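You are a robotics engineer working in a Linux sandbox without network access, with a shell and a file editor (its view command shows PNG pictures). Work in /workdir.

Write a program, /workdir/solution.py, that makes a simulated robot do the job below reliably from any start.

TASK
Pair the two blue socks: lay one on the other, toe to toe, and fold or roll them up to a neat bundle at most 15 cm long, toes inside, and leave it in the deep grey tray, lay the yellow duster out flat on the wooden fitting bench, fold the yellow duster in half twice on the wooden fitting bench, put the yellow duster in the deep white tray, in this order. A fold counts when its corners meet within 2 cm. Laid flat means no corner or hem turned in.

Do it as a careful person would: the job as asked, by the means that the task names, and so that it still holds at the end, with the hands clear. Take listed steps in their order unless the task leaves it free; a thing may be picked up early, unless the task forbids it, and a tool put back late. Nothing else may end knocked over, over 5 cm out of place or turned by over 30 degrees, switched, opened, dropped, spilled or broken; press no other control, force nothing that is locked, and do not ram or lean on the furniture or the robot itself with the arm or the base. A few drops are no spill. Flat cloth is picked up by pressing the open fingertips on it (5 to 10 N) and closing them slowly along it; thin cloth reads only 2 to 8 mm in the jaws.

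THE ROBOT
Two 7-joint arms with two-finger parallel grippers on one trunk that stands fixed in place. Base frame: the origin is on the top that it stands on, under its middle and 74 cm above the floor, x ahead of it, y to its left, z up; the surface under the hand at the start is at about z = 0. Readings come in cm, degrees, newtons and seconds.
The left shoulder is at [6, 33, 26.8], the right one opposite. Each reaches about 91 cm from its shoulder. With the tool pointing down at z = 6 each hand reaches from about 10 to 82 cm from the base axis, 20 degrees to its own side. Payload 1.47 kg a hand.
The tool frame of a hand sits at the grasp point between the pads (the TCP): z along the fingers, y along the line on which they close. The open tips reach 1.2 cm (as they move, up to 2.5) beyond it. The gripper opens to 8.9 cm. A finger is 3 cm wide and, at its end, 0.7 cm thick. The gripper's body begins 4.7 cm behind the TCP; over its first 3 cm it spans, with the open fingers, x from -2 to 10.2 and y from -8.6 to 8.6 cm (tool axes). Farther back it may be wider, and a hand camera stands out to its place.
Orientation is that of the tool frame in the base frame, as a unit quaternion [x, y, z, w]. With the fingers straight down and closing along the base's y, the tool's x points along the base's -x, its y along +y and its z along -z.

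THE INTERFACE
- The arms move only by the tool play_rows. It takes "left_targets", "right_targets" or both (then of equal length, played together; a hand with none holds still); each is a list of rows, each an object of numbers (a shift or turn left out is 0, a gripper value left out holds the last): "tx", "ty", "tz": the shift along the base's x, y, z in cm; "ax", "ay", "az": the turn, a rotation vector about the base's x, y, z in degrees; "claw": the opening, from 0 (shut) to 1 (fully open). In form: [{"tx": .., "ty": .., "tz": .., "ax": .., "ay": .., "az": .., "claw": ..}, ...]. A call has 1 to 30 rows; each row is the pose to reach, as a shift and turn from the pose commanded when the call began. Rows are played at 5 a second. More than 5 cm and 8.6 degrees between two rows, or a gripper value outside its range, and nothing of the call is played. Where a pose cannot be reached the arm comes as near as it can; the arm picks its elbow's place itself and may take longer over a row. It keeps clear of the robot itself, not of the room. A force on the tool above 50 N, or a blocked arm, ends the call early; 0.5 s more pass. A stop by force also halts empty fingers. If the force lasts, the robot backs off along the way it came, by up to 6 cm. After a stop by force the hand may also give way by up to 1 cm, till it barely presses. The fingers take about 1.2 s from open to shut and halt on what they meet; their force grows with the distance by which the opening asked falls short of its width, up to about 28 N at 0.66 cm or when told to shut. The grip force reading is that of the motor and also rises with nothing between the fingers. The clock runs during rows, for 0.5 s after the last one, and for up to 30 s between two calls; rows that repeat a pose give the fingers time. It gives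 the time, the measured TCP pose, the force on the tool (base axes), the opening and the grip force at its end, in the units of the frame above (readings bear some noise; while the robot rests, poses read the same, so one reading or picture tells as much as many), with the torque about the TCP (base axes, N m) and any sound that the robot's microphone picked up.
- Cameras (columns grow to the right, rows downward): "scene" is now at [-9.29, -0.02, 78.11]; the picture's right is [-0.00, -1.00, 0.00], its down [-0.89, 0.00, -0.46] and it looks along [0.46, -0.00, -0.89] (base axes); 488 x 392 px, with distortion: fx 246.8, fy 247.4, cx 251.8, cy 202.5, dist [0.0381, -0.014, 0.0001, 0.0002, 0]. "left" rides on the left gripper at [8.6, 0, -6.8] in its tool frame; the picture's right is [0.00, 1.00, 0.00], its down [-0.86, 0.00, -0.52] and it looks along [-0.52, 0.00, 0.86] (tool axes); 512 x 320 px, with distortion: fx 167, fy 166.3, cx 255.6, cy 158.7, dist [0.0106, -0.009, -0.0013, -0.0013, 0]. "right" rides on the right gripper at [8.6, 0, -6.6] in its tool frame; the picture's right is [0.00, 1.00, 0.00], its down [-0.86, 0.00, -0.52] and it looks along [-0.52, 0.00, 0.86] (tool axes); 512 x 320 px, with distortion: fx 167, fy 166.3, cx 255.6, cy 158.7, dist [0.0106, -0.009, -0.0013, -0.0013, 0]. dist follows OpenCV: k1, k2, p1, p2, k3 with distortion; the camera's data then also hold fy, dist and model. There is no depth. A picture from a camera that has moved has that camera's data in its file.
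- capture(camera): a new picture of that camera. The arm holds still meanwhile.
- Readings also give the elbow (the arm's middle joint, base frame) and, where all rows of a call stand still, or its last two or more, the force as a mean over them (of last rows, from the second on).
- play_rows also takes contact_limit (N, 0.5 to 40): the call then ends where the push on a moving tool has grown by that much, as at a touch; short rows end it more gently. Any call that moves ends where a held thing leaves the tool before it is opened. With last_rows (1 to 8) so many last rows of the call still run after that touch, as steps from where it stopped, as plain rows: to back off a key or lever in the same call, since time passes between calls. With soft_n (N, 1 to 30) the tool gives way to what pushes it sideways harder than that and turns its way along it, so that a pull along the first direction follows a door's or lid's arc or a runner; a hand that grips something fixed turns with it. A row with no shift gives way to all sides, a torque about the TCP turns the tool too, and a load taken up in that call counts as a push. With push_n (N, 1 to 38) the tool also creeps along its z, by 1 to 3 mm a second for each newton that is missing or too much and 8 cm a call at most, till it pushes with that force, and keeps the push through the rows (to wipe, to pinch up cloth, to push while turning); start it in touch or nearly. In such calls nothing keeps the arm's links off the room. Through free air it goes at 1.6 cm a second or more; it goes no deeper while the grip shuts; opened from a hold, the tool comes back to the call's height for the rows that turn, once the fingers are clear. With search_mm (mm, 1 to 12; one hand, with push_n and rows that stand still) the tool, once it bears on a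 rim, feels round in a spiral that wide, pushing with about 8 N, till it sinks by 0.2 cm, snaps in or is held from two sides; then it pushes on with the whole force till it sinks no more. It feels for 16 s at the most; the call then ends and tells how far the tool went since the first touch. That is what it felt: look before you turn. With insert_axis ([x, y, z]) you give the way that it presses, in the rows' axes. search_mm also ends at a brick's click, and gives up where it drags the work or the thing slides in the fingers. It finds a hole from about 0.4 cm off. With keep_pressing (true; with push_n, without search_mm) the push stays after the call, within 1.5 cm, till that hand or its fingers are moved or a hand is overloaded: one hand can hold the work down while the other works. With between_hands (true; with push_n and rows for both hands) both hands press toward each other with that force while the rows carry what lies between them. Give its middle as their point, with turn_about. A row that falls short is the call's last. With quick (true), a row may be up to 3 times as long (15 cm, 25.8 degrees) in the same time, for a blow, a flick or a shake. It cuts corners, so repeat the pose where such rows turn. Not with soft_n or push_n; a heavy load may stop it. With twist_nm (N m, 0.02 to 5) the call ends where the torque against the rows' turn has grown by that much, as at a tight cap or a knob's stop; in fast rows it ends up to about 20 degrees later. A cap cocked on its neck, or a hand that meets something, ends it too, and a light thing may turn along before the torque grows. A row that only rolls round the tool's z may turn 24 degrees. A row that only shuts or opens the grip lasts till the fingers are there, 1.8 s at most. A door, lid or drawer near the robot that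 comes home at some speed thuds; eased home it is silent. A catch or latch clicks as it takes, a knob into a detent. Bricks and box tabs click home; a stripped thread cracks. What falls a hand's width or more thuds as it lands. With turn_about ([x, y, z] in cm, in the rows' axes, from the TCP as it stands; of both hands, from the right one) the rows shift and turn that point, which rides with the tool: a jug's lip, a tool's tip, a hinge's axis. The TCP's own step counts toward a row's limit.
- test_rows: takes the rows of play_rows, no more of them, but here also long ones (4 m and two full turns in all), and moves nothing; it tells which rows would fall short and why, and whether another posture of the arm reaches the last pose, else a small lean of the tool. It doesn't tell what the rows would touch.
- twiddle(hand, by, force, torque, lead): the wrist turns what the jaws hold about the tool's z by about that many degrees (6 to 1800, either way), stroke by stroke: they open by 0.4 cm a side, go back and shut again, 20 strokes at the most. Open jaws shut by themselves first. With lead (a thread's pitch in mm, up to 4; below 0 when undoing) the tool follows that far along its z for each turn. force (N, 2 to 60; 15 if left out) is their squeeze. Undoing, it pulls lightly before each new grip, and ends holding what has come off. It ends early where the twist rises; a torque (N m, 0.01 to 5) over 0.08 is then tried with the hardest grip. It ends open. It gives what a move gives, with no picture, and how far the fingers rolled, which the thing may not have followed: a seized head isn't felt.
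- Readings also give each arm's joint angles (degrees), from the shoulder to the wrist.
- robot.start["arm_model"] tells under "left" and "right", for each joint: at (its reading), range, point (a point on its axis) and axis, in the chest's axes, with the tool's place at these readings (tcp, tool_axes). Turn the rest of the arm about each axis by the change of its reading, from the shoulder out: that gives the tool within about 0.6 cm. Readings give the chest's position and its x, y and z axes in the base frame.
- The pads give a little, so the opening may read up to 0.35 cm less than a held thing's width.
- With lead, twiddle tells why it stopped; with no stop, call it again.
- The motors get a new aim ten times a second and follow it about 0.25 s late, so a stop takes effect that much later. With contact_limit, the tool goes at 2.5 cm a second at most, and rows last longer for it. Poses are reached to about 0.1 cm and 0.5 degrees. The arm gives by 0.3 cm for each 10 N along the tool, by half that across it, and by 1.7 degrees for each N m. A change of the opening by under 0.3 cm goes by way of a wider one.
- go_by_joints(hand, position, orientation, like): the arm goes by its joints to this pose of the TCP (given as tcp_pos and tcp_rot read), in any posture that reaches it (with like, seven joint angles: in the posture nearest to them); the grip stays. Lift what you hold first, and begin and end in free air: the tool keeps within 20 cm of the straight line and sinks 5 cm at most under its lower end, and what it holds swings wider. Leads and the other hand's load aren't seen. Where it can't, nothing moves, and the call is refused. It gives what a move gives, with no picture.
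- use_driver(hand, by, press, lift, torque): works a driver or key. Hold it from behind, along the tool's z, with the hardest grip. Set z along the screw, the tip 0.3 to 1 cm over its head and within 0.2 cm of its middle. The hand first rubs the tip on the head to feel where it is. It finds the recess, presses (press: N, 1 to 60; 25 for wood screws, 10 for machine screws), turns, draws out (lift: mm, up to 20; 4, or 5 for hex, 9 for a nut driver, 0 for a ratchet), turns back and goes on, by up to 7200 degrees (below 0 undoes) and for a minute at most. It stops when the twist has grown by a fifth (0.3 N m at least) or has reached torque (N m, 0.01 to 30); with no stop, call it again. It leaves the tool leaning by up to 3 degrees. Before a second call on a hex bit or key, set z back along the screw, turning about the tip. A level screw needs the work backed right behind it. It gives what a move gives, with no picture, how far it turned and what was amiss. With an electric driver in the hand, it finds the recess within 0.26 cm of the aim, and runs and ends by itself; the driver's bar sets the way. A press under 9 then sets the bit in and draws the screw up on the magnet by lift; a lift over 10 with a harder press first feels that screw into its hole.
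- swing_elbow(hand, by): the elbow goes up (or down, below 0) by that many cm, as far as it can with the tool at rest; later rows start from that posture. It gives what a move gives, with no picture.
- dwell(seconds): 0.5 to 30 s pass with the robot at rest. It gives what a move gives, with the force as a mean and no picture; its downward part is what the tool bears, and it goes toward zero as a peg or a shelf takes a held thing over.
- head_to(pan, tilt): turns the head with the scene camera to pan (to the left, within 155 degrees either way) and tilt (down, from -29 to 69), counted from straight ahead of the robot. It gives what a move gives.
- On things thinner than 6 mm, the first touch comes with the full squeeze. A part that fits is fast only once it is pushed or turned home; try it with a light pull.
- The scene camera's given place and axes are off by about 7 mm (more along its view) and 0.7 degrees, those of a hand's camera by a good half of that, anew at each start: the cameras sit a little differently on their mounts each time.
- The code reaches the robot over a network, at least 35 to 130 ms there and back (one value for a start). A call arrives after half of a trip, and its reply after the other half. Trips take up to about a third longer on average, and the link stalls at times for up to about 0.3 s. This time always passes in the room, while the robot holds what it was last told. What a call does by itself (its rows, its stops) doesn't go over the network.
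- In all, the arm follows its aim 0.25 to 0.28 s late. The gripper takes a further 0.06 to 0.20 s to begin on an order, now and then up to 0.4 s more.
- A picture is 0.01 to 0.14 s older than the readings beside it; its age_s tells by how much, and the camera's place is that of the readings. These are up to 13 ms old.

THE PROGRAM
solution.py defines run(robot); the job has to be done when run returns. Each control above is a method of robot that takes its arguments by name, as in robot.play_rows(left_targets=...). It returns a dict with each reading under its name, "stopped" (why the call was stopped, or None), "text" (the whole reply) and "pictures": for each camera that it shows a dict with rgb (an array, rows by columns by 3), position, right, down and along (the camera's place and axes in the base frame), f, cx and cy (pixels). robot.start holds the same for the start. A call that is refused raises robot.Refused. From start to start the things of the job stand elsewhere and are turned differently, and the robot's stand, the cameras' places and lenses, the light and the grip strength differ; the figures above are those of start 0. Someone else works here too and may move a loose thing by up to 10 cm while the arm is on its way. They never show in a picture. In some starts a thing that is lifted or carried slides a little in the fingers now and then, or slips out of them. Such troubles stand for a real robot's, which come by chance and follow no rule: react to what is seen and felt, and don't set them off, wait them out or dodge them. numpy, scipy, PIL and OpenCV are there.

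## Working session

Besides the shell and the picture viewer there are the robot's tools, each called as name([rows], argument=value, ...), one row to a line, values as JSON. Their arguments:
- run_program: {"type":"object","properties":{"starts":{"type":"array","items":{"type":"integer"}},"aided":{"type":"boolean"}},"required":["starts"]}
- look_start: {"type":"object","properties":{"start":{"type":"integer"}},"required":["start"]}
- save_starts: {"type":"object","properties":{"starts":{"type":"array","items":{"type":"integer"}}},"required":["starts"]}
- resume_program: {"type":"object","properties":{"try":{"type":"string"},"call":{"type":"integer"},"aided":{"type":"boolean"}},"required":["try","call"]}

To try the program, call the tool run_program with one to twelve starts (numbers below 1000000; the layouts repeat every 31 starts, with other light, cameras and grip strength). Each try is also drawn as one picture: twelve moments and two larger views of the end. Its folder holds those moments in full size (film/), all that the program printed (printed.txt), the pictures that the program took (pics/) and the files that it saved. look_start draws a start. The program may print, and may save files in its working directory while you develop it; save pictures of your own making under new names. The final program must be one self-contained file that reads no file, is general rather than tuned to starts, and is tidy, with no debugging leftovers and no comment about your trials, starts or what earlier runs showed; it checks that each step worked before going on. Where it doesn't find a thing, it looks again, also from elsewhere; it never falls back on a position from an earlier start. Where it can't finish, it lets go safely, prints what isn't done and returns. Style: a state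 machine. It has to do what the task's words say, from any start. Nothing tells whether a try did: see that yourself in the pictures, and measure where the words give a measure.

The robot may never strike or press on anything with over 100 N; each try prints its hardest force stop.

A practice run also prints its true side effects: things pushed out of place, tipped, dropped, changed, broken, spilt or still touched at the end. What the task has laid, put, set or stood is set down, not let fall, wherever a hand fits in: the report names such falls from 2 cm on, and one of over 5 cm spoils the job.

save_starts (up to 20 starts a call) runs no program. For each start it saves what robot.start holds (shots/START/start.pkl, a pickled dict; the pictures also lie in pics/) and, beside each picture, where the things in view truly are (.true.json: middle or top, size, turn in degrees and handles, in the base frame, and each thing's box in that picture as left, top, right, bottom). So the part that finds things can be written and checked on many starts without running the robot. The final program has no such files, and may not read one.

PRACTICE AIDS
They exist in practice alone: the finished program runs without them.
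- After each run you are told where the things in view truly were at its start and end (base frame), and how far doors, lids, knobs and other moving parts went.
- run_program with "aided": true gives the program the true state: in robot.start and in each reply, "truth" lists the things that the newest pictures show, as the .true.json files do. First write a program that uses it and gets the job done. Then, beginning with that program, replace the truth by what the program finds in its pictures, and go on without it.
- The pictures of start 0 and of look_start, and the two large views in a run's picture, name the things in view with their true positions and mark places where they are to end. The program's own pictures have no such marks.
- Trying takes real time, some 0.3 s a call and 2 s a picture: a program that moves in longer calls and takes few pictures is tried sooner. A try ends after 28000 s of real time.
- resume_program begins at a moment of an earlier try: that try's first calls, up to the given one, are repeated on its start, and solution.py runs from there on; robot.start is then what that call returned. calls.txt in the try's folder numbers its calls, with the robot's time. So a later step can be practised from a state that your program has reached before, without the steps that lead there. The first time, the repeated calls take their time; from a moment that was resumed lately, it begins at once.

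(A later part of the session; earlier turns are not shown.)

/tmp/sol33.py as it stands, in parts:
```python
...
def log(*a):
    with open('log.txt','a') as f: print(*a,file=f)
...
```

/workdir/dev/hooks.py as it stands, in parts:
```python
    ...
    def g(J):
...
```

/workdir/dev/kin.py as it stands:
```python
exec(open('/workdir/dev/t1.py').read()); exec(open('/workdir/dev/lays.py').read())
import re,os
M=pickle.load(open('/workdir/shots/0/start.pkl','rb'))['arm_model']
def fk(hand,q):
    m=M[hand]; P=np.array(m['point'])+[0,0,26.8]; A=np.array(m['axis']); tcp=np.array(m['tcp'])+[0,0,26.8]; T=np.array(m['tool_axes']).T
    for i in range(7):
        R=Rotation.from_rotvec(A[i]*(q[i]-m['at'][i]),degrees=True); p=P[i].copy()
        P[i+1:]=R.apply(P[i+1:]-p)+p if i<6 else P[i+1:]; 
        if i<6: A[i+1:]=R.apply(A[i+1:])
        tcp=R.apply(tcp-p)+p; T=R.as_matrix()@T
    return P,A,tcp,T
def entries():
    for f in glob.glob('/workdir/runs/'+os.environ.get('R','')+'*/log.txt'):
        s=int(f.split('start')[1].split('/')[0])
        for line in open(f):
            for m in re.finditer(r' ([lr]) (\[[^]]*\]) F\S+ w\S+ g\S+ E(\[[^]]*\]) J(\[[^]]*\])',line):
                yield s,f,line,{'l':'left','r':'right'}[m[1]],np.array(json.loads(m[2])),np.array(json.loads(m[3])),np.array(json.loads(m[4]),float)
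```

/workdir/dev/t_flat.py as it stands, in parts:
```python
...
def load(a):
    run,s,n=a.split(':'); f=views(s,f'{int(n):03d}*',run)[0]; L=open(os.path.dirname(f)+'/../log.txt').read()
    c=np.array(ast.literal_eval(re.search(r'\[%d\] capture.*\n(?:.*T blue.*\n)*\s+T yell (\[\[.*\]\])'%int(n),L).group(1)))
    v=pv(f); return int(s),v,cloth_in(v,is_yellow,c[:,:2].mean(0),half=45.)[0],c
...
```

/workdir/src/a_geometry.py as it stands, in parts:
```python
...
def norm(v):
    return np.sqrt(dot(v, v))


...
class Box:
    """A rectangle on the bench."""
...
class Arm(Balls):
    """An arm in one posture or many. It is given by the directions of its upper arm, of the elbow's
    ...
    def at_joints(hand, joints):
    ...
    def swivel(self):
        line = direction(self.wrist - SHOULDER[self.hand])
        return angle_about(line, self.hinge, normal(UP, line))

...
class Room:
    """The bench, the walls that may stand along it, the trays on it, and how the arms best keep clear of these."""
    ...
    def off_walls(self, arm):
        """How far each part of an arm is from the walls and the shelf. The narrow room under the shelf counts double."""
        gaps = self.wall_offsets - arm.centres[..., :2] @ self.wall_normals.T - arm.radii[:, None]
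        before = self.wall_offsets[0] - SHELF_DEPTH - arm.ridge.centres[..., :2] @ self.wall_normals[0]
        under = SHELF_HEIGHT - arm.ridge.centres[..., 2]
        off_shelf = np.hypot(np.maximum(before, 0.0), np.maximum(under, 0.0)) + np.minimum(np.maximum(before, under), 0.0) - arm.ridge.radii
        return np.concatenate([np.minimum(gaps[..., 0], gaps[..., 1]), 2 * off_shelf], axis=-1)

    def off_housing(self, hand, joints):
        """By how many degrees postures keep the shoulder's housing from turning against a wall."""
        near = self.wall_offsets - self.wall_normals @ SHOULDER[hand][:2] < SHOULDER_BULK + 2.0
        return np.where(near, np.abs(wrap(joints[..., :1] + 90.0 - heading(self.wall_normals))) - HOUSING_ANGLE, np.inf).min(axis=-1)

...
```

```bash
cd /workdir; sed -n 148p runs/050_start1002/log.txt; cat src/a_geometry.py | sed -n 1,420p
```

```text
[74] play_rows 9 r15 t169.0 stopped in row 9 (right hand): the arm was blocked; the commanded pose is now the measured  l [47.45,28.19,27.06] F[0.7,0.8,0.2] w0.44 g27.5 E[5,34,57] J[9,-12,-2,123,-1,69,98] M[-0.02,-0.03,0.11] r [46.99,3.77,26.73] F[0.2,0.5,-0.4] w0.47 g28.0 E[11,-19,53] J[-93,-22,125,92,19,75,-60] M[-0.03,-0.01,0.09]
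"""Pairs the blue socks and puts them in the grey tray, then lays out the yellow duster, folds it
twice and puts it in the white tray.

Lengths are in cm and angles in degrees, in the robot's base frame; the bench top is at z = 0.
"""
from collections import Counter
from contextlib import suppress
from dataclasses import dataclass, field, replace
from itertools import chain, permutations, product, repeat

import cv2
import numpy as np
from scipy import ndimage
from scipy.optimize import least_squares
from scipy.spatial.transform import Rotation

HANDS = ("left", "right")
OTHER = {"left": "right", "right": "left"}
SHOULDER = {"left": np.array([6.0, 33.0, 26.8]), "right": np.array([6.0, -33.0, 26.8])}
OPEN = 8.89                 # widest opening of the jaws
CAMERA_IN_TOOL = np.array([8.6, 0.0, -6.7])
CAMERA_AXES = np.array([[0.0, 1.0, 0.0], [-0.855, 0.0, -0.518], [-0.518, 0.0, 0.855]])     # right, down, along
UPPER_ARM, FOREARM = np.array([29.3, 5.25]), np.array([34.25, -7.75])       # along each one's axis and across it
HAND_LENGTH = 27.2          # from the shut fingertips back to the flange
WRIST_OFFSET = 7.6          # from the flange across to the wrist joint
WRIST_SPAN = (16.5, 63.4)   # usable distances of the wrist joint from the shoulder
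JOINT_RANGE = np.array([[-175, -116, -175, -3, -175, -95, -175], [175, 118, 175, 181, 175, 178, 175]])
SHELF_HEIGHT, SHELF_DEPTH = 61.5, 24.0      # of the shelf on the wall behind the bench
ARM_BASE, SHOULDER_BULK, MAST = 8.5, 12.5, 4.0      # radii of an arm's base, of its shoulder and of the head's mast
HOUSING_ANGLE = 31.0        # by which the housing on one side of a shoulder has to point away from a wall beside it
ROLL_LIMIT = 162.0          # of the last joint, in plans
UP = np.array([0.0, 0.0, 1.0])
SWIVEL = 25.0               # by which an elbow is swung from straight up where it needs room
STOP = 0.8                  # what a stop on the way counts against a cm that an arm lacks of free room
SIGN = {"left": 1.0, "right": -1.0}
CLEAR = 11.0                # height at which the fingertips pass over everything on the bench
FINGER_END = 0.7            # thickness of a fingertip
TRAY_SIDE, TRAY_HEIGHT = 20.0, 4.6


class Setback(Exception):
    """A step went wrong in a way that a new look and another attempt may mend."""


class NoWay(Setback):
    """A move was refused; nothing has moved."""


def best(options):
    """The option with the highest score, which is its first entry."""
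    option = max(options, key=lambda option: option[0], default=None)
    if option is None:
        raise Setback("there is no way to take the cloth")
    return option


# --------------------------------------------------------------------------------------------
# Plane geometry and poses
# --------------------------------------------------------------------------------------------

def unit(angle):
    return np.stack([np.cos(np.radians(angle)), np.sin(np.radians(angle))], -1)


def heading(v):
    return np.degrees(np.arctan2(v[..., 1], v[..., 0]))


def wrap(angle, around=0.0, period=360.0):
    return (angle - around + period / 2) % period - period / 2 + around


def dot(a, b):
    return np.einsum("...i,...i", a, b)


def norm(v):
    return np.sqrt(dot(v, v))


def direction(v):
    return v / np.maximum(norm(v), 1e-9)[..., None]


def left_of(v):
    return np.stack([-v[..., 1], v[..., 0]], -1)


def square_to(v, toward):
    """The direction at a right angle to v that is nearer to another."""
    return left_of(v) * np.sign(left_of(v) @ toward)


def cross(a, b):
    return a[..., 0] * b[..., 1] - a[..., 1] * b[..., 0]


def normal(a, b):
    """The cross product in space."""
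    return a[..., [1, 2, 0]] * b[..., [2, 0, 1]] - a[..., [2, 0, 1]] * b[..., [1, 2, 0]]


def mixed(a, b, angle):
    """The direction that lies at an angle from a toward b."""
    angle = np.radians(angle)[..., None]
    return a * np.cos(angle) + b * np.sin(angle)


def angle_about(axis, a, b):
    return np.degrees(np.arctan2(dot(normal(a, b), axis), dot(a, b) - dot(a, axis) * dot(b, axis)))


def turned(v, angle):
    c, s = unit(angle)
    return np.asarray(v) @ np.array([[c, s], [-s, c]])


def raised(xy, z):
    xy, z = np.broadcast_arrays(xy, np.asarray(z)[..., None])
    return np.concatenate([xy, z[..., :1]], -1)


def fit_line(points):
    """Middle and direction of the best line through points, pointing from the first to the last."""
    middle = points.mean(axis=0)
    along = np.linalg.svd(points - middle, full_matrices=False)[2][0]
    return middle, along if along @ (points[-1] - points[0]) >= 0 else -along


def meet(a, b):
    """Where two lines, each given as (point, direction), cross."""
    slope = cross(a[1], b[1])
    return a[0] + a[1] * cross(b[0] - a[0], b[1]) / (slope if abs(slope) > 1e-6 else 1e-6)


def finger_length(opening):
    """How far the fingertips reach beyond the TCP: they swing forward as they close."""
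    return 5.5 * np.sqrt(1 - (0.6448 - (OPEN - opening) / 11) ** 2) - 3.0


@dataclass
class Pose:
    """A hand's pose: where its fingertips are, the heading of its camera side (the jaws close
    across that), and the heading and angle by which the fingers lean from straight down."""
    xy: np.ndarray
    z: float
    turn: float
    lean: np.ndarray = field(default_factory=lambda: np.zeros(2))
    swivel: float = 0.0     # by which the elbow is swung to the left of its usual place

    def rotation(self):
        tilt = Rotation.from_rotvec([self.lean[1], -self.lean[0], 0.0], degrees=True)
        return tilt * Rotation.from_euler("yz", [180.0, self.turn - 180.0], degrees=True)

    def axes(self):
        """The directions of the camera side, of the jaws' closing and of the fingers. The fields may be arrays."""
        way, (cos, sin) = direction(self.lean), np.moveaxis(unit(norm(self.lean)), -1, 0)
        level = [raised(v + way * (dot(v, way) * (cos - 1))[..., None], dot(v, way) * sin) for v in (unit(self.turn), unit(self.turn + 90))]
        return *level, raised(way * sin[..., None], -cos)

    def gripper(self, opening):
        """Points on the outside of the fingers and on the lower edges of the gripper's body."""
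        back = np.arange(0.0, 7.1, 0.7)
        out = np.minimum(opening / 2 + FINGER_END + 0.53 * back, 8.6)
        points = [(x, side * y, -b) for x in (-1.5, 1.5) for side in (-1, 1) for y, b in zip(out, back)]
        points += [(x, y, -4.7 - finger_length(opening)) for x in np.linspace(-2.0, 10.2, 6) for y in (-3.5, 0.0, 3.5)]
        return raised(self.xy, self.z)[..., None, :] + np.array(points) @ np.stack(np.broadcast_arrays(*self.axes()), -2)

    def tcp(self, opening):
        return raised(self.xy, self.z) - finger_length(opening) * self.axes()[2]

    def toward(self, other, share):
        return Pose(self.xy + (other.xy - self.xy) * share, self.z + (other.z - self.z) * share,
                    self.turn + (other.turn - self.turn) * share, self.lean + (other.lean - self.lean) * share)

    def at(self, index):
        """One pose or several out of a pose whose fields are arrays."""
        shape = np.broadcast_shapes(self.xy.shape[:-1], np.shape(self.z), np.shape(self.turn), self.lean.shape[:-1])
        xy, lean = (np.broadcast_to(v, shape + (2,))[index] for v in (self.xy, self.lean))
        z, turn, swivel = (np.broadcast_to(v, shape)[index] for v in (self.z, self.turn, self.swivel))
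        return Pose(xy, z, turn, lean, swivel)

    def roll(self, hand):
        """Roughly how far the hand is turned from having its camera side away from the shoulder."""
        return self.turn - heading(self.xy - SHOULDER[hand][:2])

    def shifted(self, by=(0.0, 0.0), up=0.0):
        return replace(self, xy=self.xy + by, z=self.z + up)

    @staticmethod
    def stacked(poses):
        return Pose(*(np.array([getattr(pose, name) for pose in poses]) for name in ("xy", "z", "turn", "lean")))

    @staticmethod
    def of_tool(tcp, rotation, opening):
        fingers = rotation.apply([0.0, 0.0, 1.0])
        lean = direction(fingers[:2]) * np.degrees(np.arccos(np.clip(-fingers[2], -1, 1)))
        upright = Rotation.from_rotvec([-lean[1], lean[0], 0.0], degrees=True) * rotation
        tip = tcp + fingers * finger_length(opening)
        return Pose(tip[:2], float(tip[2]), heading(upright.apply([1.0, 0.0, 0.0])), lean)


@dataclass
class Box:
    """A rectangle on the bench."""
    centre: np.ndarray
    angle: float
    size: np.ndarray

    def local(self, xy):
        return turned(xy - self.centre, -self.angle)

    def distance(self, xy):
        """How far points are outside it; below zero inside."""
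        beyond = np.abs(self.local(xy)) - self.size / 2
        return norm(np.maximum(beyond, 0.0)) + np.minimum(beyond.max(axis=-1), 0.0)

    def corners(self):
        return self.centre + turned(np.array([[1, 1], [-1, 1], [-1, -1], [1, -1]]) * self.size / 2, self.angle)

    @staticmethod
    def around(points):
        """The least rectangle round points, with its long side first."""
        centre, size, angle = cv2.minAreaRect(np.asarray(points, np.float32))
        return Box(np.array(centre), angle + 90 * (size[0] < size[1]), np.array(sorted(size, reverse=True)))


class Balls:
    """Balls that cover something. Their centres may have leading axes, for many places at once."""

    def __init__(self, centres, radii):
        self.centres, self.radii = np.asarray(centres, float), np.asarray(radii, float)

    def gap(self, other):
        apart = norm(self.centres[..., :, None, :] - other.centres[..., None, :, :])
        return (apart - self.radii[:, None] - other.radii).min(axis=(-1, -2))


class Arm(Balls):
    """An arm in one posture or many. It is given by the directions of its upper arm, of the elbow's
    hinge, of its forearm and from the wrist joint to the flange, and by the tool's axes."""
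    RADII = np.array([8.8, 6.7, 6.5, 5.0, 6.0, 5.5, 10.5, 7.5, 4.5, 5.0, 5.0])
    RIDGE_RADII = np.array([6.0, 6.0, 5.2, 5.0, 5.0, 5.5, 5.0])
    HAND = slice(-3, None)

    def __init__(self, hand, upper, hinge, fore, offset, tool):
        self.hand, self.upper, self.hinge, self.fore, self.offset, self.tool = hand, upper, hinge, fore, offset, tool
        camera, across, fingers = tool
        elbow = self.elbow = SHOULDER[hand] + UPPER_ARM[0] * upper + UPPER_ARM[1] * normal(hinge, upper)
        wrist = self.wrist = elbow + FOREARM[0] * fore + FOREARM[1] * normal(hinge, fore)
        flange = self.flange = wrist + WRIST_OFFSET * offset
        self.tip = flange + HAND_LENGTH * fingers
        body, hub, tube = self.tip - 9.5 * fingers, elbow - 9.0 * hinge, wrist - 24.3 * fore
        parts = [SHOULDER[hand] + 15.5 * upper, elbow - 8.0 * hinge, elbow + 1.5 * hinge, *(wrist - back * fore for back in (28.0, 21.0, 11.0)),
                 wrist, flange, body + 8.6 * camera, body + 3.0 * across, body - 3.0 * across]
        ridge = [*(hub + (tube - hub) * share for share in (0.4, 0.7, 1.0)), wrist - 16.0 * fore, wrist - 8.0 * fore, wrist, flange]
        super().__init__(np.stack(np.broadcast_arrays(*parts), -2), self.RADII)
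        self.ridge = Balls(np.stack(np.broadcast_arrays(*ridge), -2), self.RIDGE_RADII)     # a closer fit of its highest parts
        self.limits = np.inf        # how far it is from the ends of its reach

    @staticmethod
    def at_joints(hand, joints):
        x, y, z = np.eye(3)
        links = []
        for number, angle in enumerate(np.moveaxis(joints, -1, 0)):
            if number % 2:
                z, x = mixed(z, x, angle), mixed(x, z, -angle)
            else:
                x, y = mixed(x, y, -SIGN[hand] * angle), mixed(y, x, SIGN[hand] * angle)
            links.append((x, y, z))
        arm = Arm(hand, links[2][2], links[3][1], links[3][2], -links[5][0], (-x, -y, z))
        arm.joint_axes = [y if number % 2 else -SIGN[hand] * z for number, (_, y, z) in enumerate(links)]
        return arm

    @staticmethod
    def at_pose(hand, pose, swivel):
        """The arm whose elbow is swung from straight up to the left by an angle."""
        tool = pose.axes()
        flange = raised(pose.xy, pose.z) - HAND_LENGTH * tool[2] - SHOULDER[hand]
        knuckle = normal(UP, flange)
        for _ in range(3):
            offset = direction(normal(tool[2], knuckle))
            wrist = flange - WRIST_OFFSET * offset
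            span, line = norm(wrist), direction(wrist)
            left = direction(normal(UP, line))
            hinge = mixed(left, normal(left, line), swivel)
            rise, fall = (np.degrees(np.arccos(np.clip((a ** 2 + span ** 2 - b ** 2) / (2 * a * span), -1, 1)))
                          for a, b in permutations([norm(UPPER_ARM), norm(FOREARM)]))
            upper, fore = (mixed(line, normal(line, hinge), angle) for angle in (heading(UPPER_ARM) + rise, heading(FOREARM) - fall))
            knuckle = normal(fore, tool[2])
            knuckle = knuckle * dot(knuckle, hinge)[..., None] + 0.02 * hinge
        arm = Arm(hand, upper, hinge, fore, offset, tool)
        roll = wrap(angle_about(tool[2], tool[0], offset), pose.roll(hand))
        arm.limits = np.min(np.broadcast_arrays(span - WRIST_SPAN[0], WRIST_SPAN[1] - span, (ROLL_LIMIT - np.abs(roll)) / 3,
                                                dot(wrist[..., :2], direction(flange[..., :2])) - 3.0), axis=0)
        return arm

    def swivel(self):
        line = direction(self.wrist - SHOULDER[self.hand])
        return angle_about(line, self.hinge, normal(UP, line))

    def joints(self):
        """The two sets of joint angles for it, with the shoulder bent forward and backward."""
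        sign, (camera, _, fingers) = -SIGN[self.hand], self.tool
        knuckle, sets = normal(self.offset, fingers), []
        for way in (1, -1):
            pivot = direction(normal(UP, self.upper)) * way
            turns = ((sign * UP, np.array([0.0, 1.0, 0.0]), pivot), (pivot, UP, self.upper), (sign * self.upper, pivot, self.hinge),
                     (self.hinge, self.upper, self.fore), (sign * self.fore, self.hinge, knuckle), (knuckle, self.fore, fingers),
                     (sign * fingers, self.offset, camera))
            sets.append(np.stack([angle_about(*turn) for turn in turns], -1))
        return wrap(np.array(sets), JOINT_RANGE.mean(axis=0))

    def pose(self, opening):
        return Pose.of_tool(self.tip - finger_length(0.0) * self.tool[2], Rotation.from_matrix(self.tool).inv(), opening)


def in_range(joints):
    """By how many degrees postures are within the joints' ranges."""
    return np.minimum(joints - JOINT_RANGE[0], JOINT_RANGE[1] - joints).min(axis=-1)


def follow(hand, joints, poses, opening):
    """The joint angles at which an arm passes poses when it moves its joints as little as it can."""
    def least_step(jacobian, error):
        return np.degrees(jacobian @ np.linalg.solve(jacobian.T @ jacobian + 1e-4 * np.eye(6), error))

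    passed = []
    for pose in poses:
        tcp, rotation = pose.tcp(opening), pose.rotation()
        for _ in range(2):
            arm = Arm.at_joints(hand, joints)
            now, axes = arm.tip - finger_length(0.0) * arm.tool[2], np.array(arm.joint_axes)
            levers = now - np.array([SHOULDER[hand]] * 3 + [arm.elbow, arm.wrist, arm.wrist, arm.flange])
            jacobian = np.hstack([normal(axes, levers) / 100, axes])
            error = np.r_[(tcp - now) / 100, (rotation * Rotation.from_matrix(arm.tool)).as_rotvec()]
            step = least_step(jacobian, error)
            stuck = np.clip(joints + step, *JOINT_RANGE) != joints + step
            joints = np.clip(joints + (least_step(jacobian * ~stuck[:, None], error) if stuck.any() else step), *JOINT_RANGE)
        passed.append(joints)
    return np.array(passed)


class Room:
    """The bench, the walls that may stand along it, the trays on it, and how the arms best keep clear of these."""

    def __init__(self, bench):
        self.bench = bench
        self.trays = {}
        normals = unit(bench.angle + np.arange(4) * 90.0)
        offsets = normals @ bench.centre + np.tile(bench.size / 2, 2)
        back = 1 if offsets[1] > offsets[3] else 3
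        right_end = 0 if normals[0, 1] < normals[2, 1] else 2
        self.wall_normals = normals[[back, right_end]]
        self.wall_offsets = np.maximum(offsets[[back, right_end]], self.wall_normals @ SHOULDER["right"][:2] + Arm.RADII[0] + 0.7)
        self.swivel = {hand: self.best_swivel(hand) for hand in HANDS}
        self.home = {hand: self.aside(hand) for hand in HANDS}
        self.idle = {hand: self.arm(hand, self.home[hand]) for hand in HANDS}

    def best_swivel(self, hand):
        """An elbow that would stand under the shelf is kept swung away from the wall, and any other straight up."""
        under_shelf = self.wall_offsets[0] - SHOULDER[hand][:2] @ self.wall_normals[0] < SHELF_DEPTH + 15.0
        return -SWIVEL * np.sign(self.wall_normals[0, 1]) * under_shelf

    def arm(self, hand, pose):
        return Arm.at_pose(hand, pose, self.swivel[hand] + pose.swivel)

    def aside(self, hand, box=None, other=None):
        """Where an idle hand waits: far to its own side, and clear of a box at which the other arm looks."""
        bearing, reach, swivel = (v.ravel() for v in np.meshgrid(SIGN[hand] * np.arange(-45.0, 61.0, 5.0), np.arange(29.0, 62.0, 2.0), (0.0, SWIVEL)))
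        poses = Pose(SHOULDER[hand][:2] + reach[:, None] * unit(bearing), CLEAR, bearing, swivel=swivel)
        arm = self.arm(hand, poses)
        score = SIGN[hand] * poses.xy[:, 1] - reach - swivel / 3 + 30 * np.minimum(self.clearance(arm), 1.0)
        if box:
            score += 8 * np.minimum(box.distance(poses.xy), 10.0) + 30 * np.minimum(arm.gap(other), 3.0)
        return poses.at(score.argmax())

    def off_trays(self, xy):
        return np.min([tray.distance(xy) for tray in self.trays.values()], axis=0) if self.trays else np.inf

    def off_obstacles(self, xy):
        """How far points of the bench top are from the trays and the robot's own feet."""
        feet = [norm(xy - foot[:2]) - 7.5 for foot in (*SHOULDER.values(), np.zeros(2))]
        return np.minimum(np.min(feet, axis=0), self.off_trays(xy))

    def free(self, xy):
        """How far points are inside the clear part of the bench top."""
        return np.minimum(-self.bench.distance(xy), self.off_obstacles(xy))

    def off_walls(self, arm):
        """How far each part of an arm is from the walls and the shelf. The narrow room under the shelf counts double."""
        gaps = self.wall_offsets - arm.centres[..., :2] @ self.wall_normals.T - arm.radii[:, None]
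        before = self.wall_offsets[0] - SHELF_DEPTH - arm.ridge.centres[..., :2] @ self.wall_normals[0]
        under = SHELF_HEIGHT - arm.ridge.centres[..., 2]
        off_shelf = np.hypot(np.maximum(before, 0.0), np.maximum(under, 0.0)) + np.minimum(np.maximum(before, under), 0.0) - arm.ridge.radii
        return np.concatenate([np.minimum(gaps[..., 0], gaps[..., 1]), 2 * off_shelf], axis=-1)

    def off_housing(self, hand, joints):
        """By how many degrees postures keep the shoulder's housing from turning against a wall."""
        near = self.wall_offsets - self.wall_normals @ SHOULDER[hand][:2] < SHOULDER_BULK + 2.0
        return np.where(near, np.abs(wrap(joints[..., :1] + 90.0 - heading(self.wall_normals))) - HOUSING_ANGLE, np.inf).min(axis=-1)

    def off_rims(self, pose, opening):
        """How far the gripper is from the walls of the trays, with both fingers inside or both outside them."""
        points = pose.gripper(opening)
        over = points[..., 2] - TRAY_HEIGHT
        asides = (tray.distance(points[..., :2]) * np.sign(tray.distance(pose.xy))[..., None] for tray in self.trays.values())
        return np.min([np.where(over > 0, np.hypot(aside, over), aside).min(axis=-1) for aside in asides], axis=0) - 0.5

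    def off_robot(self, arm):
        """How far an arm is from the robot's fixed parts."""
        xy = arm.centres[..., :2]
        off_bases = [(norm(xy - base[:2]) - ARM_BASE - arm.radii)[..., Arm.HAND].min(axis=-1) for base in SHOULDER.values()]
        off_shoulder = arm.gap(Balls([SHOULDER[OTHER[arm.hand]]], [SHOULDER_BULK]))
        return np.min([(norm(xy) - MAST - arm.radii).min(axis=-1), off_shoulder, *off_bases], axis=0)

    def clearance(self, arm):
        """The room, in cm, that an arm has left to its own limits, the robot and the walls."""
        return np.minimum(arm.limits, np.minimum(self.off_walls(arm).min(axis=-1), self.off_robot(arm)))
```

```bash
cd /workdir; cat dev/t_block.py | head -40; grep -n "def known_room" -A16 dev/lab.py; grep -c "blocked" runs/04[0-9]_start*/log.txt runs/050_start*/log.txt 2>/dev/null | grep -v ":0"
```

```text
exec(open('/workdir/dev/kin.py').read())
rooms={l:layout(l) for l in range(31)}
for s,f,line,h,tcp,E,J in entries():
    if 'blocked' in line and f'({h} hand)' in line:
        R=rooms[s%31]; P,A,t,T=fk(h,J); n=R.wall_normals[0]; o=R.wall_offsets[0]; al=left_of(n)
        g=lambda p:'(%.0f,%.0f,%.1f)'%(o-p[:2]@n,(p[:2]-R.bench.centre)@al,p[2])
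        pose=Pose.of_tool(tcp,Rotation.from_matrix(T),0.5)
        m=re.search(r'blocked \(([^)]*)',line)
        print(f.split('/')[3],h,m[1][:12] if m else '?',J.astype(int),'elbow',g(P[3]),'j5',g(P[4]),'wrist',g(P[5]),'model %.1f'%R.off_walls(Arm(h,pose)),'rw %.0f'%(R.wall_offsets[1]-P[3][:2]@R.wall_normals[1]))
runs/040_start617/log.txt:2
runs/049_start1005/log.txt:1
runs/050_start1002/log.txt:2
```

```bash
cd /workdir; grep -n "known_room" dev/*.py | head -3; grep -h "blocked" runs/040_start617/log.txt | cut -c1-420; cat > /tmp/t_b.py <<'E'
import glob
for f in sorted(glob.glob('/workdir/src/[a-y]_*.py')): exec(open(f).read())
import json
rooms=json.load(open('/workdir/dev/rooms.json'))
r=rooms[str(10)] if isinstance(rooms,dict) else rooms[10]
print(r)
E
python /tmp/t_b.py; sed -n 420,560p src/a_geometry.py
```

```text
dev/e17.py:41:    J=Job(r); R,J.places['duster']=known_room(); J.room=J.arms.room=R; J.find_tray=lambda n:R.trays[n]
dev/e18.py:51:    J=Job(r); R,J.places['duster']=known_room(); J.room=J.arms.room=R; J.find_tray=lambda n:R.trays[n]
dev/e19.py:79:    J=Job(r); R,J.places['duster']=known_room(); J.room=J.arms.room=R; J.find_tray=lambda n:R.trays[n]
[215] play_rows 22 r15 t374.3 stopped in row 16 (left hand): the arm was blocked (hand on something outside); the comman  l [47.31,-12.02,3.34] F[0.8,-1.1,2.3] w1.97 g2.4 E[25,12,36] J[48,62,0,51,-2,88,84] M[0.01,-0.02,0.04]
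SETBACK stopped in row 16 (left hand): the arm was blocked (hand on something outside); the commanded pose is now the measured one
{'bench': [[24.0, 3.5], -135.0, [134.0, 78.0]], 'trays': {'white': [[27.6, 41.4], -131.0, [21.0, 20.0]], 'grey': [[46.0, 62.3], 143.0, [20.0, 19.0]]}, 'duster': [62.7, 11.5]}

    def margin(self, hand, pose, alone=False):
        """An arm's clearance at poses, and when it works alone also that to the other arm at home."""
        arm = self.arm(hand, pose)
        return np.minimum(self.clearance(arm), arm.gap(self.idle[OTHER[hand]])) if alone else self.clearance(arm)

    def leaning(self, hand, pose, alone=False):
        """The least extra lean, away from the shoulder or toward it, that brings poses within
        reach, and the margin that they have with it."""
        margin = np.array(self.margin(hand, pose))
        lean, short = np.array(pose.at(...).lean), margin < 0
        if short.any():
            tight, extras = pose.at(short), np.r_[0.0, np.outer((5, 10, 15, 20, 26, 32, 38, 45), (1, -1)).ravel()][:, None]
            leans = tight.lean + extras[..., None] * direction(tight.xy - SHOULDER[hand][:2])
            margins = self.margin(hand, replace(tight, lean=leans))
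            pick = np.argmax(np.minimum(margins, 0.0) + (margins >= 0) - np.abs(extras) / 50 - 99 * (norm(leans) > 55), axis=0), range(short.sum())
            lean[short], margin[short] = leans[pick], margins[pick]
        return lean, self.margin(hand, replace(pose, lean=lean), alone) if alone else margin

    def within_reach(self, hand, pose):
        return replace(pose, lean=self.leaning(hand, pose)[0])

    def eased(self, hand, rows):
        """Rows of poses with a smoothly changing extra lean where they would be out of reach."""
        poses = Pose.stacked(rows)
        if self.margin(hand, poses).min() >= 0:
            return rows
        extras = np.arange(-60.0, 61.0, 5.0)
        leans = poses.lean[:, None] + extras[:, None] * direction(poses.xy - SHOULDER[hand][:2])[:, None]
        margins = self.margin(hand, Pose(poses.xy[:, None], poses.z[:, None], poses.turn[:, None], leans))
        costs = 10 * np.maximum(0.3 - margins, 0.0) + np.abs(extras) / 100 + np.maximum(norm(leans) - 55.0, 0.0)
        change = np.abs(extras[:, None] - extras)
        change = np.where(change <= 10, change ** 2 / 500, np.inf)
        total, origins = np.where(extras == 0, 0.0, np.inf), []
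        for cost in costs:
            origins.append((total + change).argmin(axis=1))
            total = (total + change).min(axis=1) + cost
        picks = [(total + np.abs(extras) / 10).argmin()]
        for origin in origins[:0:-1]:
            picks.append(origin[picks[-1]])
        return [replace(row, lean=lean[pick]) for row, lean, pick in zip(rows, leans, picks[::-1])]

    def rows(self, starts, paths, step):
        """The rows that take the hands along paths, leaning where they have to."""
        leant = {hand: self.within_reach(hand, Pose.stacked(path)) for hand, path in paths.items()}
        rows = in_rows(starts, {hand: map(leant[hand].at, range(len(path))) for hand, path in paths.items()}, step)
        return in_rows(starts, {hand: self.eased(hand, rows[hand]) for hand in rows}, 4.8, 8.3)

    def ease_of(self, starts, paths):
        """How well one hand or both can follow paths: zero at best, and far below where they cannot."""
        rows = {hand: Pose.stacked(rows) for hand, rows in self.rows(starts, paths, 4.0).items()}
        scores = [6 * min(self.margin(hand, poses, alone=len(rows) == 1).min(), 0.0) - norm(poses.lean).max() / 30 for hand, poses in rows.items()]
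        if len(rows) == 2:
            scores.append(self.apart(rows).min() - 2.0)
        return min(scores)

    def apart(self, poses):
        """The gap between the two arms at their poses."""
        return self.arm("left", poses["left"]).gap(self.arm("right", poses["right"]))

    def postures(self, hand, pose, opening):
        """The sets of joint angles with which an arm takes a pose."""
        sets = self.arm(hand, pose).joints()
        play = np.minimum(in_range(sets), self.off_housing(hand, sets))
        return np.array([follow(hand, joints, [pose], opening)[0] for joints in sets[play >= min(play.max(), 4.0)]])

    def cramp(self, hand, starts, ends, other):
        """How cramped moves by the joints are: near zero for a short one through free air."""
        arm = Arm.at_joints(hand, sweep(starts, ends))
        first, last = arm.tip[..., :1, :], arm.tip[..., -1:, :]
        bow, gaps = norm(arm.tip - sweep(first[..., 0, :], last[..., 0, :])), arm.gap(other)
        sag = np.maximum(np.minimum(first, last)[..., 2] - 3.0, CLEAR - 2.0) - arm.tip[..., 2]
        others = np.stack([1.0 - self.off_robot(arm), 2.5 - gaps, (8.0 - gaps) / 30, (bow - 16.0) / 2, sag], -1)
        lacks = np.maximum(np.concatenate([1.0 - self.off_walls(arm), others], -1), 0.0)
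        beyond_ends = np.maximum(lacks - sweep(lacks[..., 0, :], lacks[..., -1, :]), 0.0)
        return (beyond_ends + lacks / 4).sum(axis=(-1, -2)) + np.abs(ends - starts).max(axis=-1) / 400

    def stops(self, hand, z, roll):
        """Roomy postures by way of which an arm may travel."""
        bearings = SIGN[hand] * np.arange(-90.0, 61.0, 15.0)
        bearing, reach, swivel = (v.ravel() for v in np.meshgrid(bearings, np.arange(29.0, 70.0, 8.0), (-30.0, 0.0, 30.0)))
        arm = Arm.at_pose(hand, Pose(SHOULDER[hand][:2] + reach[:, None] * unit(bearing), z, bearing + roll), swivel)
        sets = arm.joints()
        return sets[(self.clearance(arm) > 0.5) & (np.minimum(in_range(sets), self.off_housing(hand, sets)) > 4.0)]

    def route(self, hand, start, ends, other):
        """The least cramped way from a posture to one of several, direct or with one or two stops: its cramp and its postures."""
        backward = 0.5 * (ends[:, 1] < 0) * (self.swivel[hand] != 0)        # from there the elbow would rise on the way out
        direct = self.cramp(hand, start, ends, other) + backward
        ways = [(direct.min(), [ends[direct.argmin()]])]
        if direct.min() > 2 * STOP:
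            z = max(Arm.at_joints(hand, np.array([start, ends[0]])).tip[:, 2].min(), CLEAR)
            stops = self.stops(hand, z, np.clip(SIGN[hand] * (start[6] + ends[0, 6]) / 2, -140.0, 140.0))
            out, onward = self.cramp(hand, start, stops, other) + STOP, self.cramp(hand, stops[:, None], ends, other) + backward
            end, onward = ends[onward.argmin(axis=1)], onward.min(axis=1)
            ways += [(out[i] + onward[i], [stops[i], end[i]]) for i in np.argsort(out + onward)[:1]]
            if min(cramp for cramp, _ in ways) > 4 * STOP:
                i, j = (v.ravel() for v in np.meshgrid(np.argsort(out)[:16], np.argsort(onward)[:16]))
                total = out[i] + self.cramp(hand, stops[i], stops[j], other) + STOP + onward[j]
                ways += [(total[k], [stops[i[k]], stops[j[k]], end[j[k]]]) for k in np.argsort(total)[:1]]
        return min(ways, key=lambda way: way[0])


def sweep(start, end):
    """Evenly spaced steps from start to end, along a new axis before the last."""
    return start[..., None, :] + (end - start)[..., None, :] * np.linspace(0.0, 1.0, 15)[:, None]


def in_rows(starts, paths, step, most_swing=7.8):
    """Paths cut into rows of step cm at most, so that both hands pass their poses together."""
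    rows = {hand: [] for hand in paths}
    for goals in zip(*paths.values()):
        goals, count = dict(zip(paths, goals)), 1
        for hand, goal in goals.items():
            swing = np.hypot(goal.turn - starts[hand].turn, norm(goal.lean - starts[hand].lean))
            way = norm(goal.tcp(0.0) - starts[hand].tcp(0.0))
            count = max(count, int(np.ceil(way / step)), int(np.ceil(swing / most_swing)))
        for hand, goal in goals.items():
            rows[hand] += [starts[hand].toward(goal, k / count) for k in range(1, count + 1)]
        starts = goals
    return rows


def unwound(hand, pose):
    """The same pose with its turn counted so that the wrist is not rolled past its stop."""
    return replace(pose, turn=pose.turn + wrap(pose.roll(hand)) - pose.roll(hand))


def by_finger(xy, z, side, turn, tilt, opening):
    """The pose that has the finger on one side at a place, and higher than the other by a tilt."""
    cos, sin = unit(tilt)
    return Pose(xy - side * cos * opening / 2, z - sin * opening / 2, turn, side * tilt)
```

```bash
cd /workdir; grep -h "blocked" runs/049_start1005/log.txt | cut -c1-330; grep -h "blocked" runs/0[23]*_start*/log.txt | grep -v SETBACK | grep -o "the arm was blocked[^;]*" | sort | uniq -c; cat > /tmp/t_b.py <<'E'
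import glob
for f in sorted(glob.glob('/workdir/src/[a-y]_*.py')): exec(open(f).read())
R=Room(Box(np.array([24,3.5]),-135.,np.array([134.,78.])))
print(R.wall_normals,R.wall_offsets,R.swivel)
for J in ([-121,-50,142,89,36,54,-99],[-93,-22,125,92,19,75,-60]):
    a=Arm.at_joints('right',np.array(J,float)); print(R.off_walls(a).round(1),a.swivel(),a.elbow.round(1), R.off_housing('right',np.array(J,float)))
    print(np.c_[R.wall_offsets[0]-a.ridge.centres[:,:2]@R.wall_normals[0],a.ridge.centres[:,2]].round(1).tolist())
E
python /tmp/t_b.py; cat runs/050_start1002/printed.txt 2>/dev/null | tail -5; ls runs/050_start1002; grep -n "^74 \|^73 \|^75 " runs/050_start1002/calls.txt | cut -c1-300
```

```text
[1] go_by_joints  r6 t3.9 stopped (right hand): the arm was blocked (upper arm on something outside); the commanded   r [35.39,-22.55,12.1] F[0.2,-0.5,-0.8] w8.87 g0.1 E[-2,-19,52] J[137,35,-115,149,30,59,76] M[-0.04,0.13,-0.04]
     17 the arm was blocked
      1 the arm was blocked (arm near the robot's body)
     53 the arm was blocked (forearm on something outside)
      2 the arm was blocked (hand on something outside)
      3 the arm was blocked (hand on the other arm)
      3 the arm was blocked (upper arm on something outside)
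[[ 0.70710678 -0.70710678]
 [-0.70710678 -0.70710678]] [53.49568901 47.55456352] {'left': np.float64(0.0), 'right': np.float64(25.0)}
[20.  15.3 23.6 22.4 18.1 13.9  3.7  2.2 13.   3.5  6.2 21.6 24.7 29.5
 39.6 49.  57.5 58.6] 28.140765929405283 [ 21.7 -13.1  42.5] inf
[[22.9, 44.7], [24.3, 43.2], [25.7, 41.6], [21.8, 36.7], [18.0, 32.0], [14.2, 27.2], [9.7, 27.2]]
[21.  17.8 26.8 27.2 24.3 22.2 14.4 15.3 24.4 15.7 20.  -0.5  1.4  6.1
  5.7  7.1  9.1  9.8] 20.235563546551198 [ 11.  -19.5  52.8] inf
[[26.6, 56.4], [28.9, 56.9], [31.2, 57.5], [29.0, 55.5], [26.9, 53.5], [24.9, 51.5], [22.8, 51.6]]
Not done: folding it in half again; putting it in the white tray.
calls.txt
film
film.png
log.txt
pics
printed.txt
solution.py
views
73:73 166.3 s play_rows
74:74 169.0 s play_rows
75:75 176.4 s play_rows
```

```bash
cd /workdir; cat dev/t_dec2.py; for r in 044 045 046 048 049 050; do echo RUN $r; grep -H "^R fold" runs/${r}_start*/log.txt | sed 's/runs.//; s/.log.txt//' | cut -c1-150; done; grep -n "def report" -A16 dev/lab.py
```

```text
import re,glob,json,numpy as np,sys
np.set_printoptions(precision=1,suppress=True,linewidth=200,sign=' ',floatmode='fixed')
rows=[]
for f in sorted(sum([glob.glob(f'/workdir/runs/{r}_start*/log.txt') for r in sys.argv[1:]],[])):
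    L=open(f).read(); i=L.find('== fold_in_quarter')
    if i<0: continue
    j=L.find('== inspect_duster2',i); A,B=L[i:j],L[j:]
    if 'SETBACK' in A or j<0: continue
    c0=np.array(json.loads(re.findall(r'T yell (\[\[.*?\]\])',A[:A.find('HELD')])[-1])); c1=np.array(json.loads(re.findall(r'T yell (\[\[.*?\]\])',B)[0]))
    P=[(np.array(json.loads(p)),np.array(json.loads(F)),float(w),h) for h,p,F,w in re.findall(r'play_rows.*? ([lr]) (\[[^]]*\]) F(\[[^]]*\]) w(\S+)',A)]
    k=[n for n,p in enumerate(P) if p[2]<1.9][0]; n=max(n for n,p in enumerate(P) if p[2]<1.9); pick,rel,down,touch=P[k],P[n],P[k-1],P[k-2]
    mv=np.linalg.norm((c1-c0)[:,:2],axis=1); st,go=np.argsort(mv)[:2],np.argsort(mv)[2:]
    u=(c0[st].mean(0)-c0[go].mean(0))[:2]; u/=np.linalg.norm(u); v=np.array([-u[1],u[0]]); v*=np.sign(v@(c0[0,:2]-pick[0][:2])); Bm=np.array([u,v]).T
    L1,L2=st[np.argsort(c0[st,2])]; L4,L3=go[np.argsort(c0[go,2])]; q=lambda p:p[:2]@Bm
    if c1[L4,2]>4: continue
    m=np.linalg.norm(c1[:,None,:2]-c1[:,:2],axis=-1).max(); ln=q(c0[L1]-c0[L4])[0]
    r=np.r_[q(c0[L2]-c0[L1]),q(c0[L3]-c0[L4]),q(pick[0]-c0[L4]),q(c0[L1]-rel[0]),q(c1[L3]-rel[0]),q(c1[L4]-rel[0]),q(c1[L1]-c0[L1])[0],down[1][2],pick[1][2],pick[2],rel[2],rel[0][2],ln,m]; rows.append(r)
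    print(f[14:17],f[23:26],pick[3],r)
R=np.array(rows); N='sk1u sk1v sk2u sk2v picku pickv tgtu tgtv L3u L3v L4u L4v dL1 F Fp w wrel zrel len m'.split(); print(*N); np.set_printoptions(precision=2); print(R.mean(0)); print(R.std(0))
for k in(8,10,9,11): print(N[k],' '.join(f'{n}{c:+.2f}' for n,c in zip(N,np.corrcoef(R.T)[k]) if abs(c)>.35))
np.save('/workdir/dev/dec.npy',R)
RUN 044
044_start651:R fold S m1.8 u 1.0,0.8,-0.8 v -0.1,-0.2,-0.2 z 0.3,0.8,2.0,2.6 top 4.0 size 15.3,15.1 area 221
044_start652:R fold L m7.0 u 0.7,0.6,-6.2 v -0.5,0.2,0.1 z 0.3,0.5,1.2,4.7 top 5.1 size 16.0,15.0 area 226
044_start655:R fold L m2.0 u 0.1,1.0,0.2 v -1.0,0.5,1.1 z 0.3,0.8,0.6,2.0 top 3.4 size 16.1,15.3 area 233
044_start658:R fold L m2.1 u 1.2,0.4,-0.4 v -0.4,0.7,0.9 z 0.3,0.8,1.1,2.5 top 3.9 size 15.9,15.1 area 229
044_start659:R fold S m1.8 u 1.5,1.5,0.3 v 0.3,0.4,-1.0 z 0.3,0.7,1.3,2.1 top 3.8 size 15.3,15.7 area 229
044_start660:R fold S m1.4 u 0.8,0.6,-0.5 v -0.2,-0.2,0.1 z 0.3,1.0,1.5,2.0 top 4.0 size 15.0,15.3 area 223
044_start662:R fold S m1.5 u 0.9,1.3,-0.1 v 0.4,0.8,0.7 z 0.3,0.9,1.4,2.2 top 3.8 size 15.5,15.6 area 232
044_start665:R fold S m1.5 u 0.8,0.7,-0.4 v 0.1,-1.0,-0.8 z 0.5,1.0,1.5,2.4 top 4.0 size 14.9,15.5 area 223
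044_start666:R fold S m1.7 u 1.4,0.5,-0.2 v 0.2,0.2,-0.4 z 0.3,1.0,1.6,2.5 top 3.4 size 15.2,15.6 area 222
044_start669:R fold S m1.5 u 0.5,0.8,-0.8 v -0.2,-0.2,-0.3 z 0.3,0.8,1.4,2.0 top 4.2 size 15.3,15.2 area 224
044_start670:R fold S m2.1 u 1.6,0.8,-0.3 v 0.2,0.6,-0.7 z 0.3,0.8,1.4,2.5 top 3.8 size 15.2,15.7 area 222
RUN 045
RUN 046
046_start682:R fold S m1.9 u 1.7,0.4,-0.1 v -0.9,-0.0,-0.7 z 0.3,0.4,1.7,2.6 top 4.4 size 15.5,15.5 area 226
046_start686:R fold S m2.4 u 0.8,2.3,0.7 v 0.7,0.7,1.1 z 0.3,0.8,1.1,2.0 top 3.3 size 15.8,16.0 area 237
046_start689:R fold S m1.8 u 1.5,1.0,0.4 v 0.2,0.6,-1.2 z 0.3,0.8,1.3,2.4 top 3.6 size 14.9,15.7 area 224
046_start690:R fold L m1.6 u 1.4,1.4,0.1 v -0.0,0.6,0.9 z 0.3,0.8,1.4,2.2 top 3.9 size 16.2,14.7 area 228
046_start691:R fold S m1.2 u 0.8,1.2,0.2 v -0.4,-0.2,0.1 z 0.3,0.7,1.3,1.9 top 3.6 size 15.2,15.6 area 229
046_start693:R fold S m1.6 u 0.8,0.8,-0.7 v -0.1,0.2,0.3 z 0.3,1.0,1.6,2.1 top 3.7 size 15.3,15.3 area 226
046_start697:R fold S m2.3 u 1.1,-0.5,-1.2 v -0.0,0.2,-0.1 z 0.3,0.9,1.5,2.1 top 3.8 size 15.2,15.3 area 220
046_start700:R fold S m1.8 u 0.7,1.7,0.5 v 0.2,-0.5,-0.8 z 0.3,1.2,1.2,2.1 top 3.6 size 15.6,15.7 area 230
046_start701:R fold S m1.4 u 1.2,1.4,-0.0 v -0.3,0.3,0.4 z 0.3,0.8,1.3,2.0 top 3.9 size 15.5,15.5 area 230
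046_start702:R fold S m2.3 u 0.8,2.1,0.3 v 0.5,0.7,1.3 z 0.3,0.8,1.1,1.7 top 3.5 size 15.6,16.3 area 239
046_start708:R fold S m1.5 u 1.0,0.8,-0.4 v -0.2,0.1,-0.1 z 0.3,0.8,1.3,2.0 top 3.7 size 15.4,15.3 area 225
046_start713:R fold S m1.2 u 1.1,0.5,0.0 v -0.4,-0.1,-0.1 z 0.3,0.7,1.8,2.7 top 3.6 size 14.7,15.3 area 217
RUN 048
RUN 049
RUN 050
050_start1000:R fold S m1.9 u 0.9,1.9,0.4 v 0.0,-0.1,-0.4 z 0.3,0.7,1.1,2.1 top 3.2 size 15.5,15.3 area 225
050_start1001:R fold S m2.5 u 1.1,2.5,1.2 v 0.6,0.4,-0.8 z 0.3,0.7,0.8,2.0 top 3.7 size 15.9,15.6 area 235
050_start1003:R fold S m2.5 u 0.4,0.8,-0.6 v -0.1,1.7,2.2 z 0.3,0.9,0.7,1.4 top 3.8 size 15.6,17.0 area 240
050_start1004:R fold S m2.1 u 1.8,0.9,0.8 v -1.1,0.2,-0.9 z 0.3,0.4,1.6,2.9 top 4.0 size 14.9,15.5 area 222
050_start1005:R fold S m1.4 u 0.9,1.4,0.4 v 0.1,0.4,-0.3 z 0.3,0.8,1.4,2.1 top 4.0 size 15.5,15.5 area 228
050_start1006:R fold S m1.1 u 0.9,0.3,-0.2 v 0.0,0.7,0.3 z 0.3,0.8,1.4,2.2 top 4.5 size 14.9,15.5 area 221
050_start1007:R fold S m1.9 u 0.7,1.1,-0.5 v -0.2,0.7,1.4 z 0.3,0.9,1.3,1.7 top 3.9 size 15.4,16.2 area 237
050_start1008:R fold S m2.1 u 0.9,2.1,0.9 v 0.9,0.5,0.5 z 0.3,0.8,1.2,2.0 top 4.1 size 15.3,15.7 area 228
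050_start1009:R fold S m2.6 u 1.2,2.6,1.1 v 0.2,0.3,0.7 z 0.3,0.8,1.1,1.9 top 3.4 size 15.7,15.7 area 237
050_start1010:R fold S m2.1 u 0.8,2.1,0.4 v -0.0,0.4,0.7 z 0.3,0.9,1.4,2.1 top 3.7 size 15.7,15.7 area 236
050_start1011:R fold S m1.7 u 0.3,0.8,-0.7 v -0.1,-0.2,0.6 z 0.3,1.0,1.5,1.7 top 4.2 size 15.5,15.7 area 229
5:def report(J,r,tag,fresh=True):
6-    if fresh: look(J)
7-    u,v=frame(J); c=true_corners(r)
8-    if not hasattr(J,'order'):
9-        i=c[:,2].argmin(); s=1 if c[(i+1)%4,2]<c[i-1,2] else -1; J.order=[(i+s*k)%4 for k in range(4)]
10-    c=c[J.order]; e=c[1:,:2]-c[0,:2]; f=lambda a:','.join('%.1f'%x for x in a); top=[t for t in r.truth if 'duster' in t['name']][0]['top_z']
11-    m=norm(c[:,None,:2]-c[:,:2]).max()
12-    log('R',tag,'m%.1f'%m,'u',f(e@u),'v',f(e@v),'z',f(c[:,2]),'top',top,'size',f(J.shapes[0].extent(u)),'area',round(J.shapes[0].area)); return m
13-def one_hand(J,xy,turns,opening,leans=(np.zeros(2),),z=0.):
14-    opts=[]
15-    for h,t,l in product(HANDS,turns,leans):
16-        g=unwound(h,Pose(xy,z,t,l)); opts.append((min(J.room.margin(h,g,alone=True),1)+3*min(J.room.off_rims(g,opening),0.2)-norm(l)/100-abs(g.roll(h))/500-norm(J.arms.pose(h).xy-xy)/200-abs(J.arms.pose(h).turn-g.turn)/600,h,g))
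17-    return best(opts)[1:]
18-def mid(J,r,way,off=(0,0),jaws=8.8,press=0.6,back=0.3,shut=0.,pace=0.9,wide=None,pics=True):
19-    A=J.arms; u,v=frame(J); sh=J.shapes[0]; d=direction(u*way[0]+v*way[1]); note('mid')
20-    h,g=one_hand(J,sh.box.centre+u*off[0]+v*off[1],[heading(d)+90,heading(d)-90],jaws); A.travel({h:g},{h:jaws}); z=A.touch({h:g},2.6)[h]; p=replace(g,z=max(z-press,0.03))
21-    ws=[jaws,*np.linspace(jaws,shut,2+int(jaws/pace)),shut,shut]; A.run_jaws({h:[p]*len(ws)},ws); F=A.force(h)[2]; w=A.width(h); A.picture(h)grep: runs/048_start*/log.txt: No such file or directory
```

```bash
cd /workdir; cat > /tmp/t_aim.py <<'E'
import re,glob,numpy as np
rows=[]
for f in sorted(glob.glob('/workdir/runs/04[46]_start*/log.txt')+glob.glob('/workdir/runs/050_start*/log.txt')):
    for l in open(f):
        m=re.match(r'R fold ([SL]) m\S+ u (\S+) v (\S+)',l)
        if m:
            u,v=(np.array([0]+[float(x) for x in g.split(',')]) for g in m.groups()[1:])
            if abs(u).max()<5: rows.append((f[14:17],np.c_[u,v]))
for sel in (('044','046','050'),('046','050'),('050',)):
  P=np.array([p for r,p in rows if r in sel]); print(sel,len(P),P.mean(0).round(2).tolist())
  for du in (0.2,0,-0.2,-0.3,-0.4,-0.6):
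    out=[]
    for dv in (0.2,0,-0.2,-0.4):
        Q=P.copy(); Q[:,2:]+=[du,dv]; m=np.linalg.norm(Q[:,:,None]-Q[:,None],axis=-1).max((1,2)); out.append('%.2f %2d%%'%(m.mean(),100*np.mean(1/(1+np.exp((m-2.03)/0.08)))))
    print(du,out)
E
python /tmp/t_aim.py
```

```text
('044', '046', '050') 33 [[0.0, 0.0], [0.99, -0.03], [1.15, 0.28], [-0.0, 0.14]]
0.2 ['1.89 63%', '1.86 65%', '1.84 67%', '1.85 65%']
0 ['1.88 62%', '1.84 65%', '1.82 68%', '1.83 66%']
-0.2 ['1.90 61%', '1.86 65%', '1.85 66%', '1.85 66%']
-0.3 ['1.92 61%', '1.88 63%', '1.87 63%', '1.88 63%']
-0.4 ['1.95 59%', '1.92 60%', '1.90 61%', '1.91 61%']
-0.6 ['2.04 51%', '2.01 53%', '2.00 55%', '2.00 56%']
('046', '050') 23 [[0.0, 0.0], [0.99, -0.02], [1.29, 0.33], [0.13, 0.22]]
0.2 ['1.98 54%', '1.94 56%', '1.92 56%', '1.92 55%']
0 ['1.92 57%', '1.88 59%', '1.85 61%', '1.85 60%']
-0.2 ['1.91 60%', '1.86 64%', '1.83 66%', '1.83 67%']
-0.3 ['1.91 61%', '1.87 65%', '1.84 66%', '1.84 68%']
-0.4 ['1.92 61%', '1.88 64%', '1.86 66%', '1.85 68%']
-0.6 ['1.98 58%', '1.94 61%', '1.92 64%', '1.92 65%']
('050',) 11 [[0.0, 0.0], [0.9, 0.03], [1.5, 0.45], [0.29, 0.36]]
0.2 ['2.16 35%', '2.10 40%', '2.05 41%', '2.04 44%']
0 ['2.08 40%', '2.02 45%', '1.98 49%', '1.95 51%']
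-0.2 ['2.01 49%', '1.95 54%', '1.91 59%', '1.88 62%']
-0.3 ['1.98 54%', '1.92 56%', '1.88 60%', '1.86 64%']
-0.4 ['1.95 57%', '1.90 59%', '1.86 61%', '1.84 65%']
-0.6 ['1.95 64%', '1.89 67%', '1.85 69%', '1.83 70%']
```

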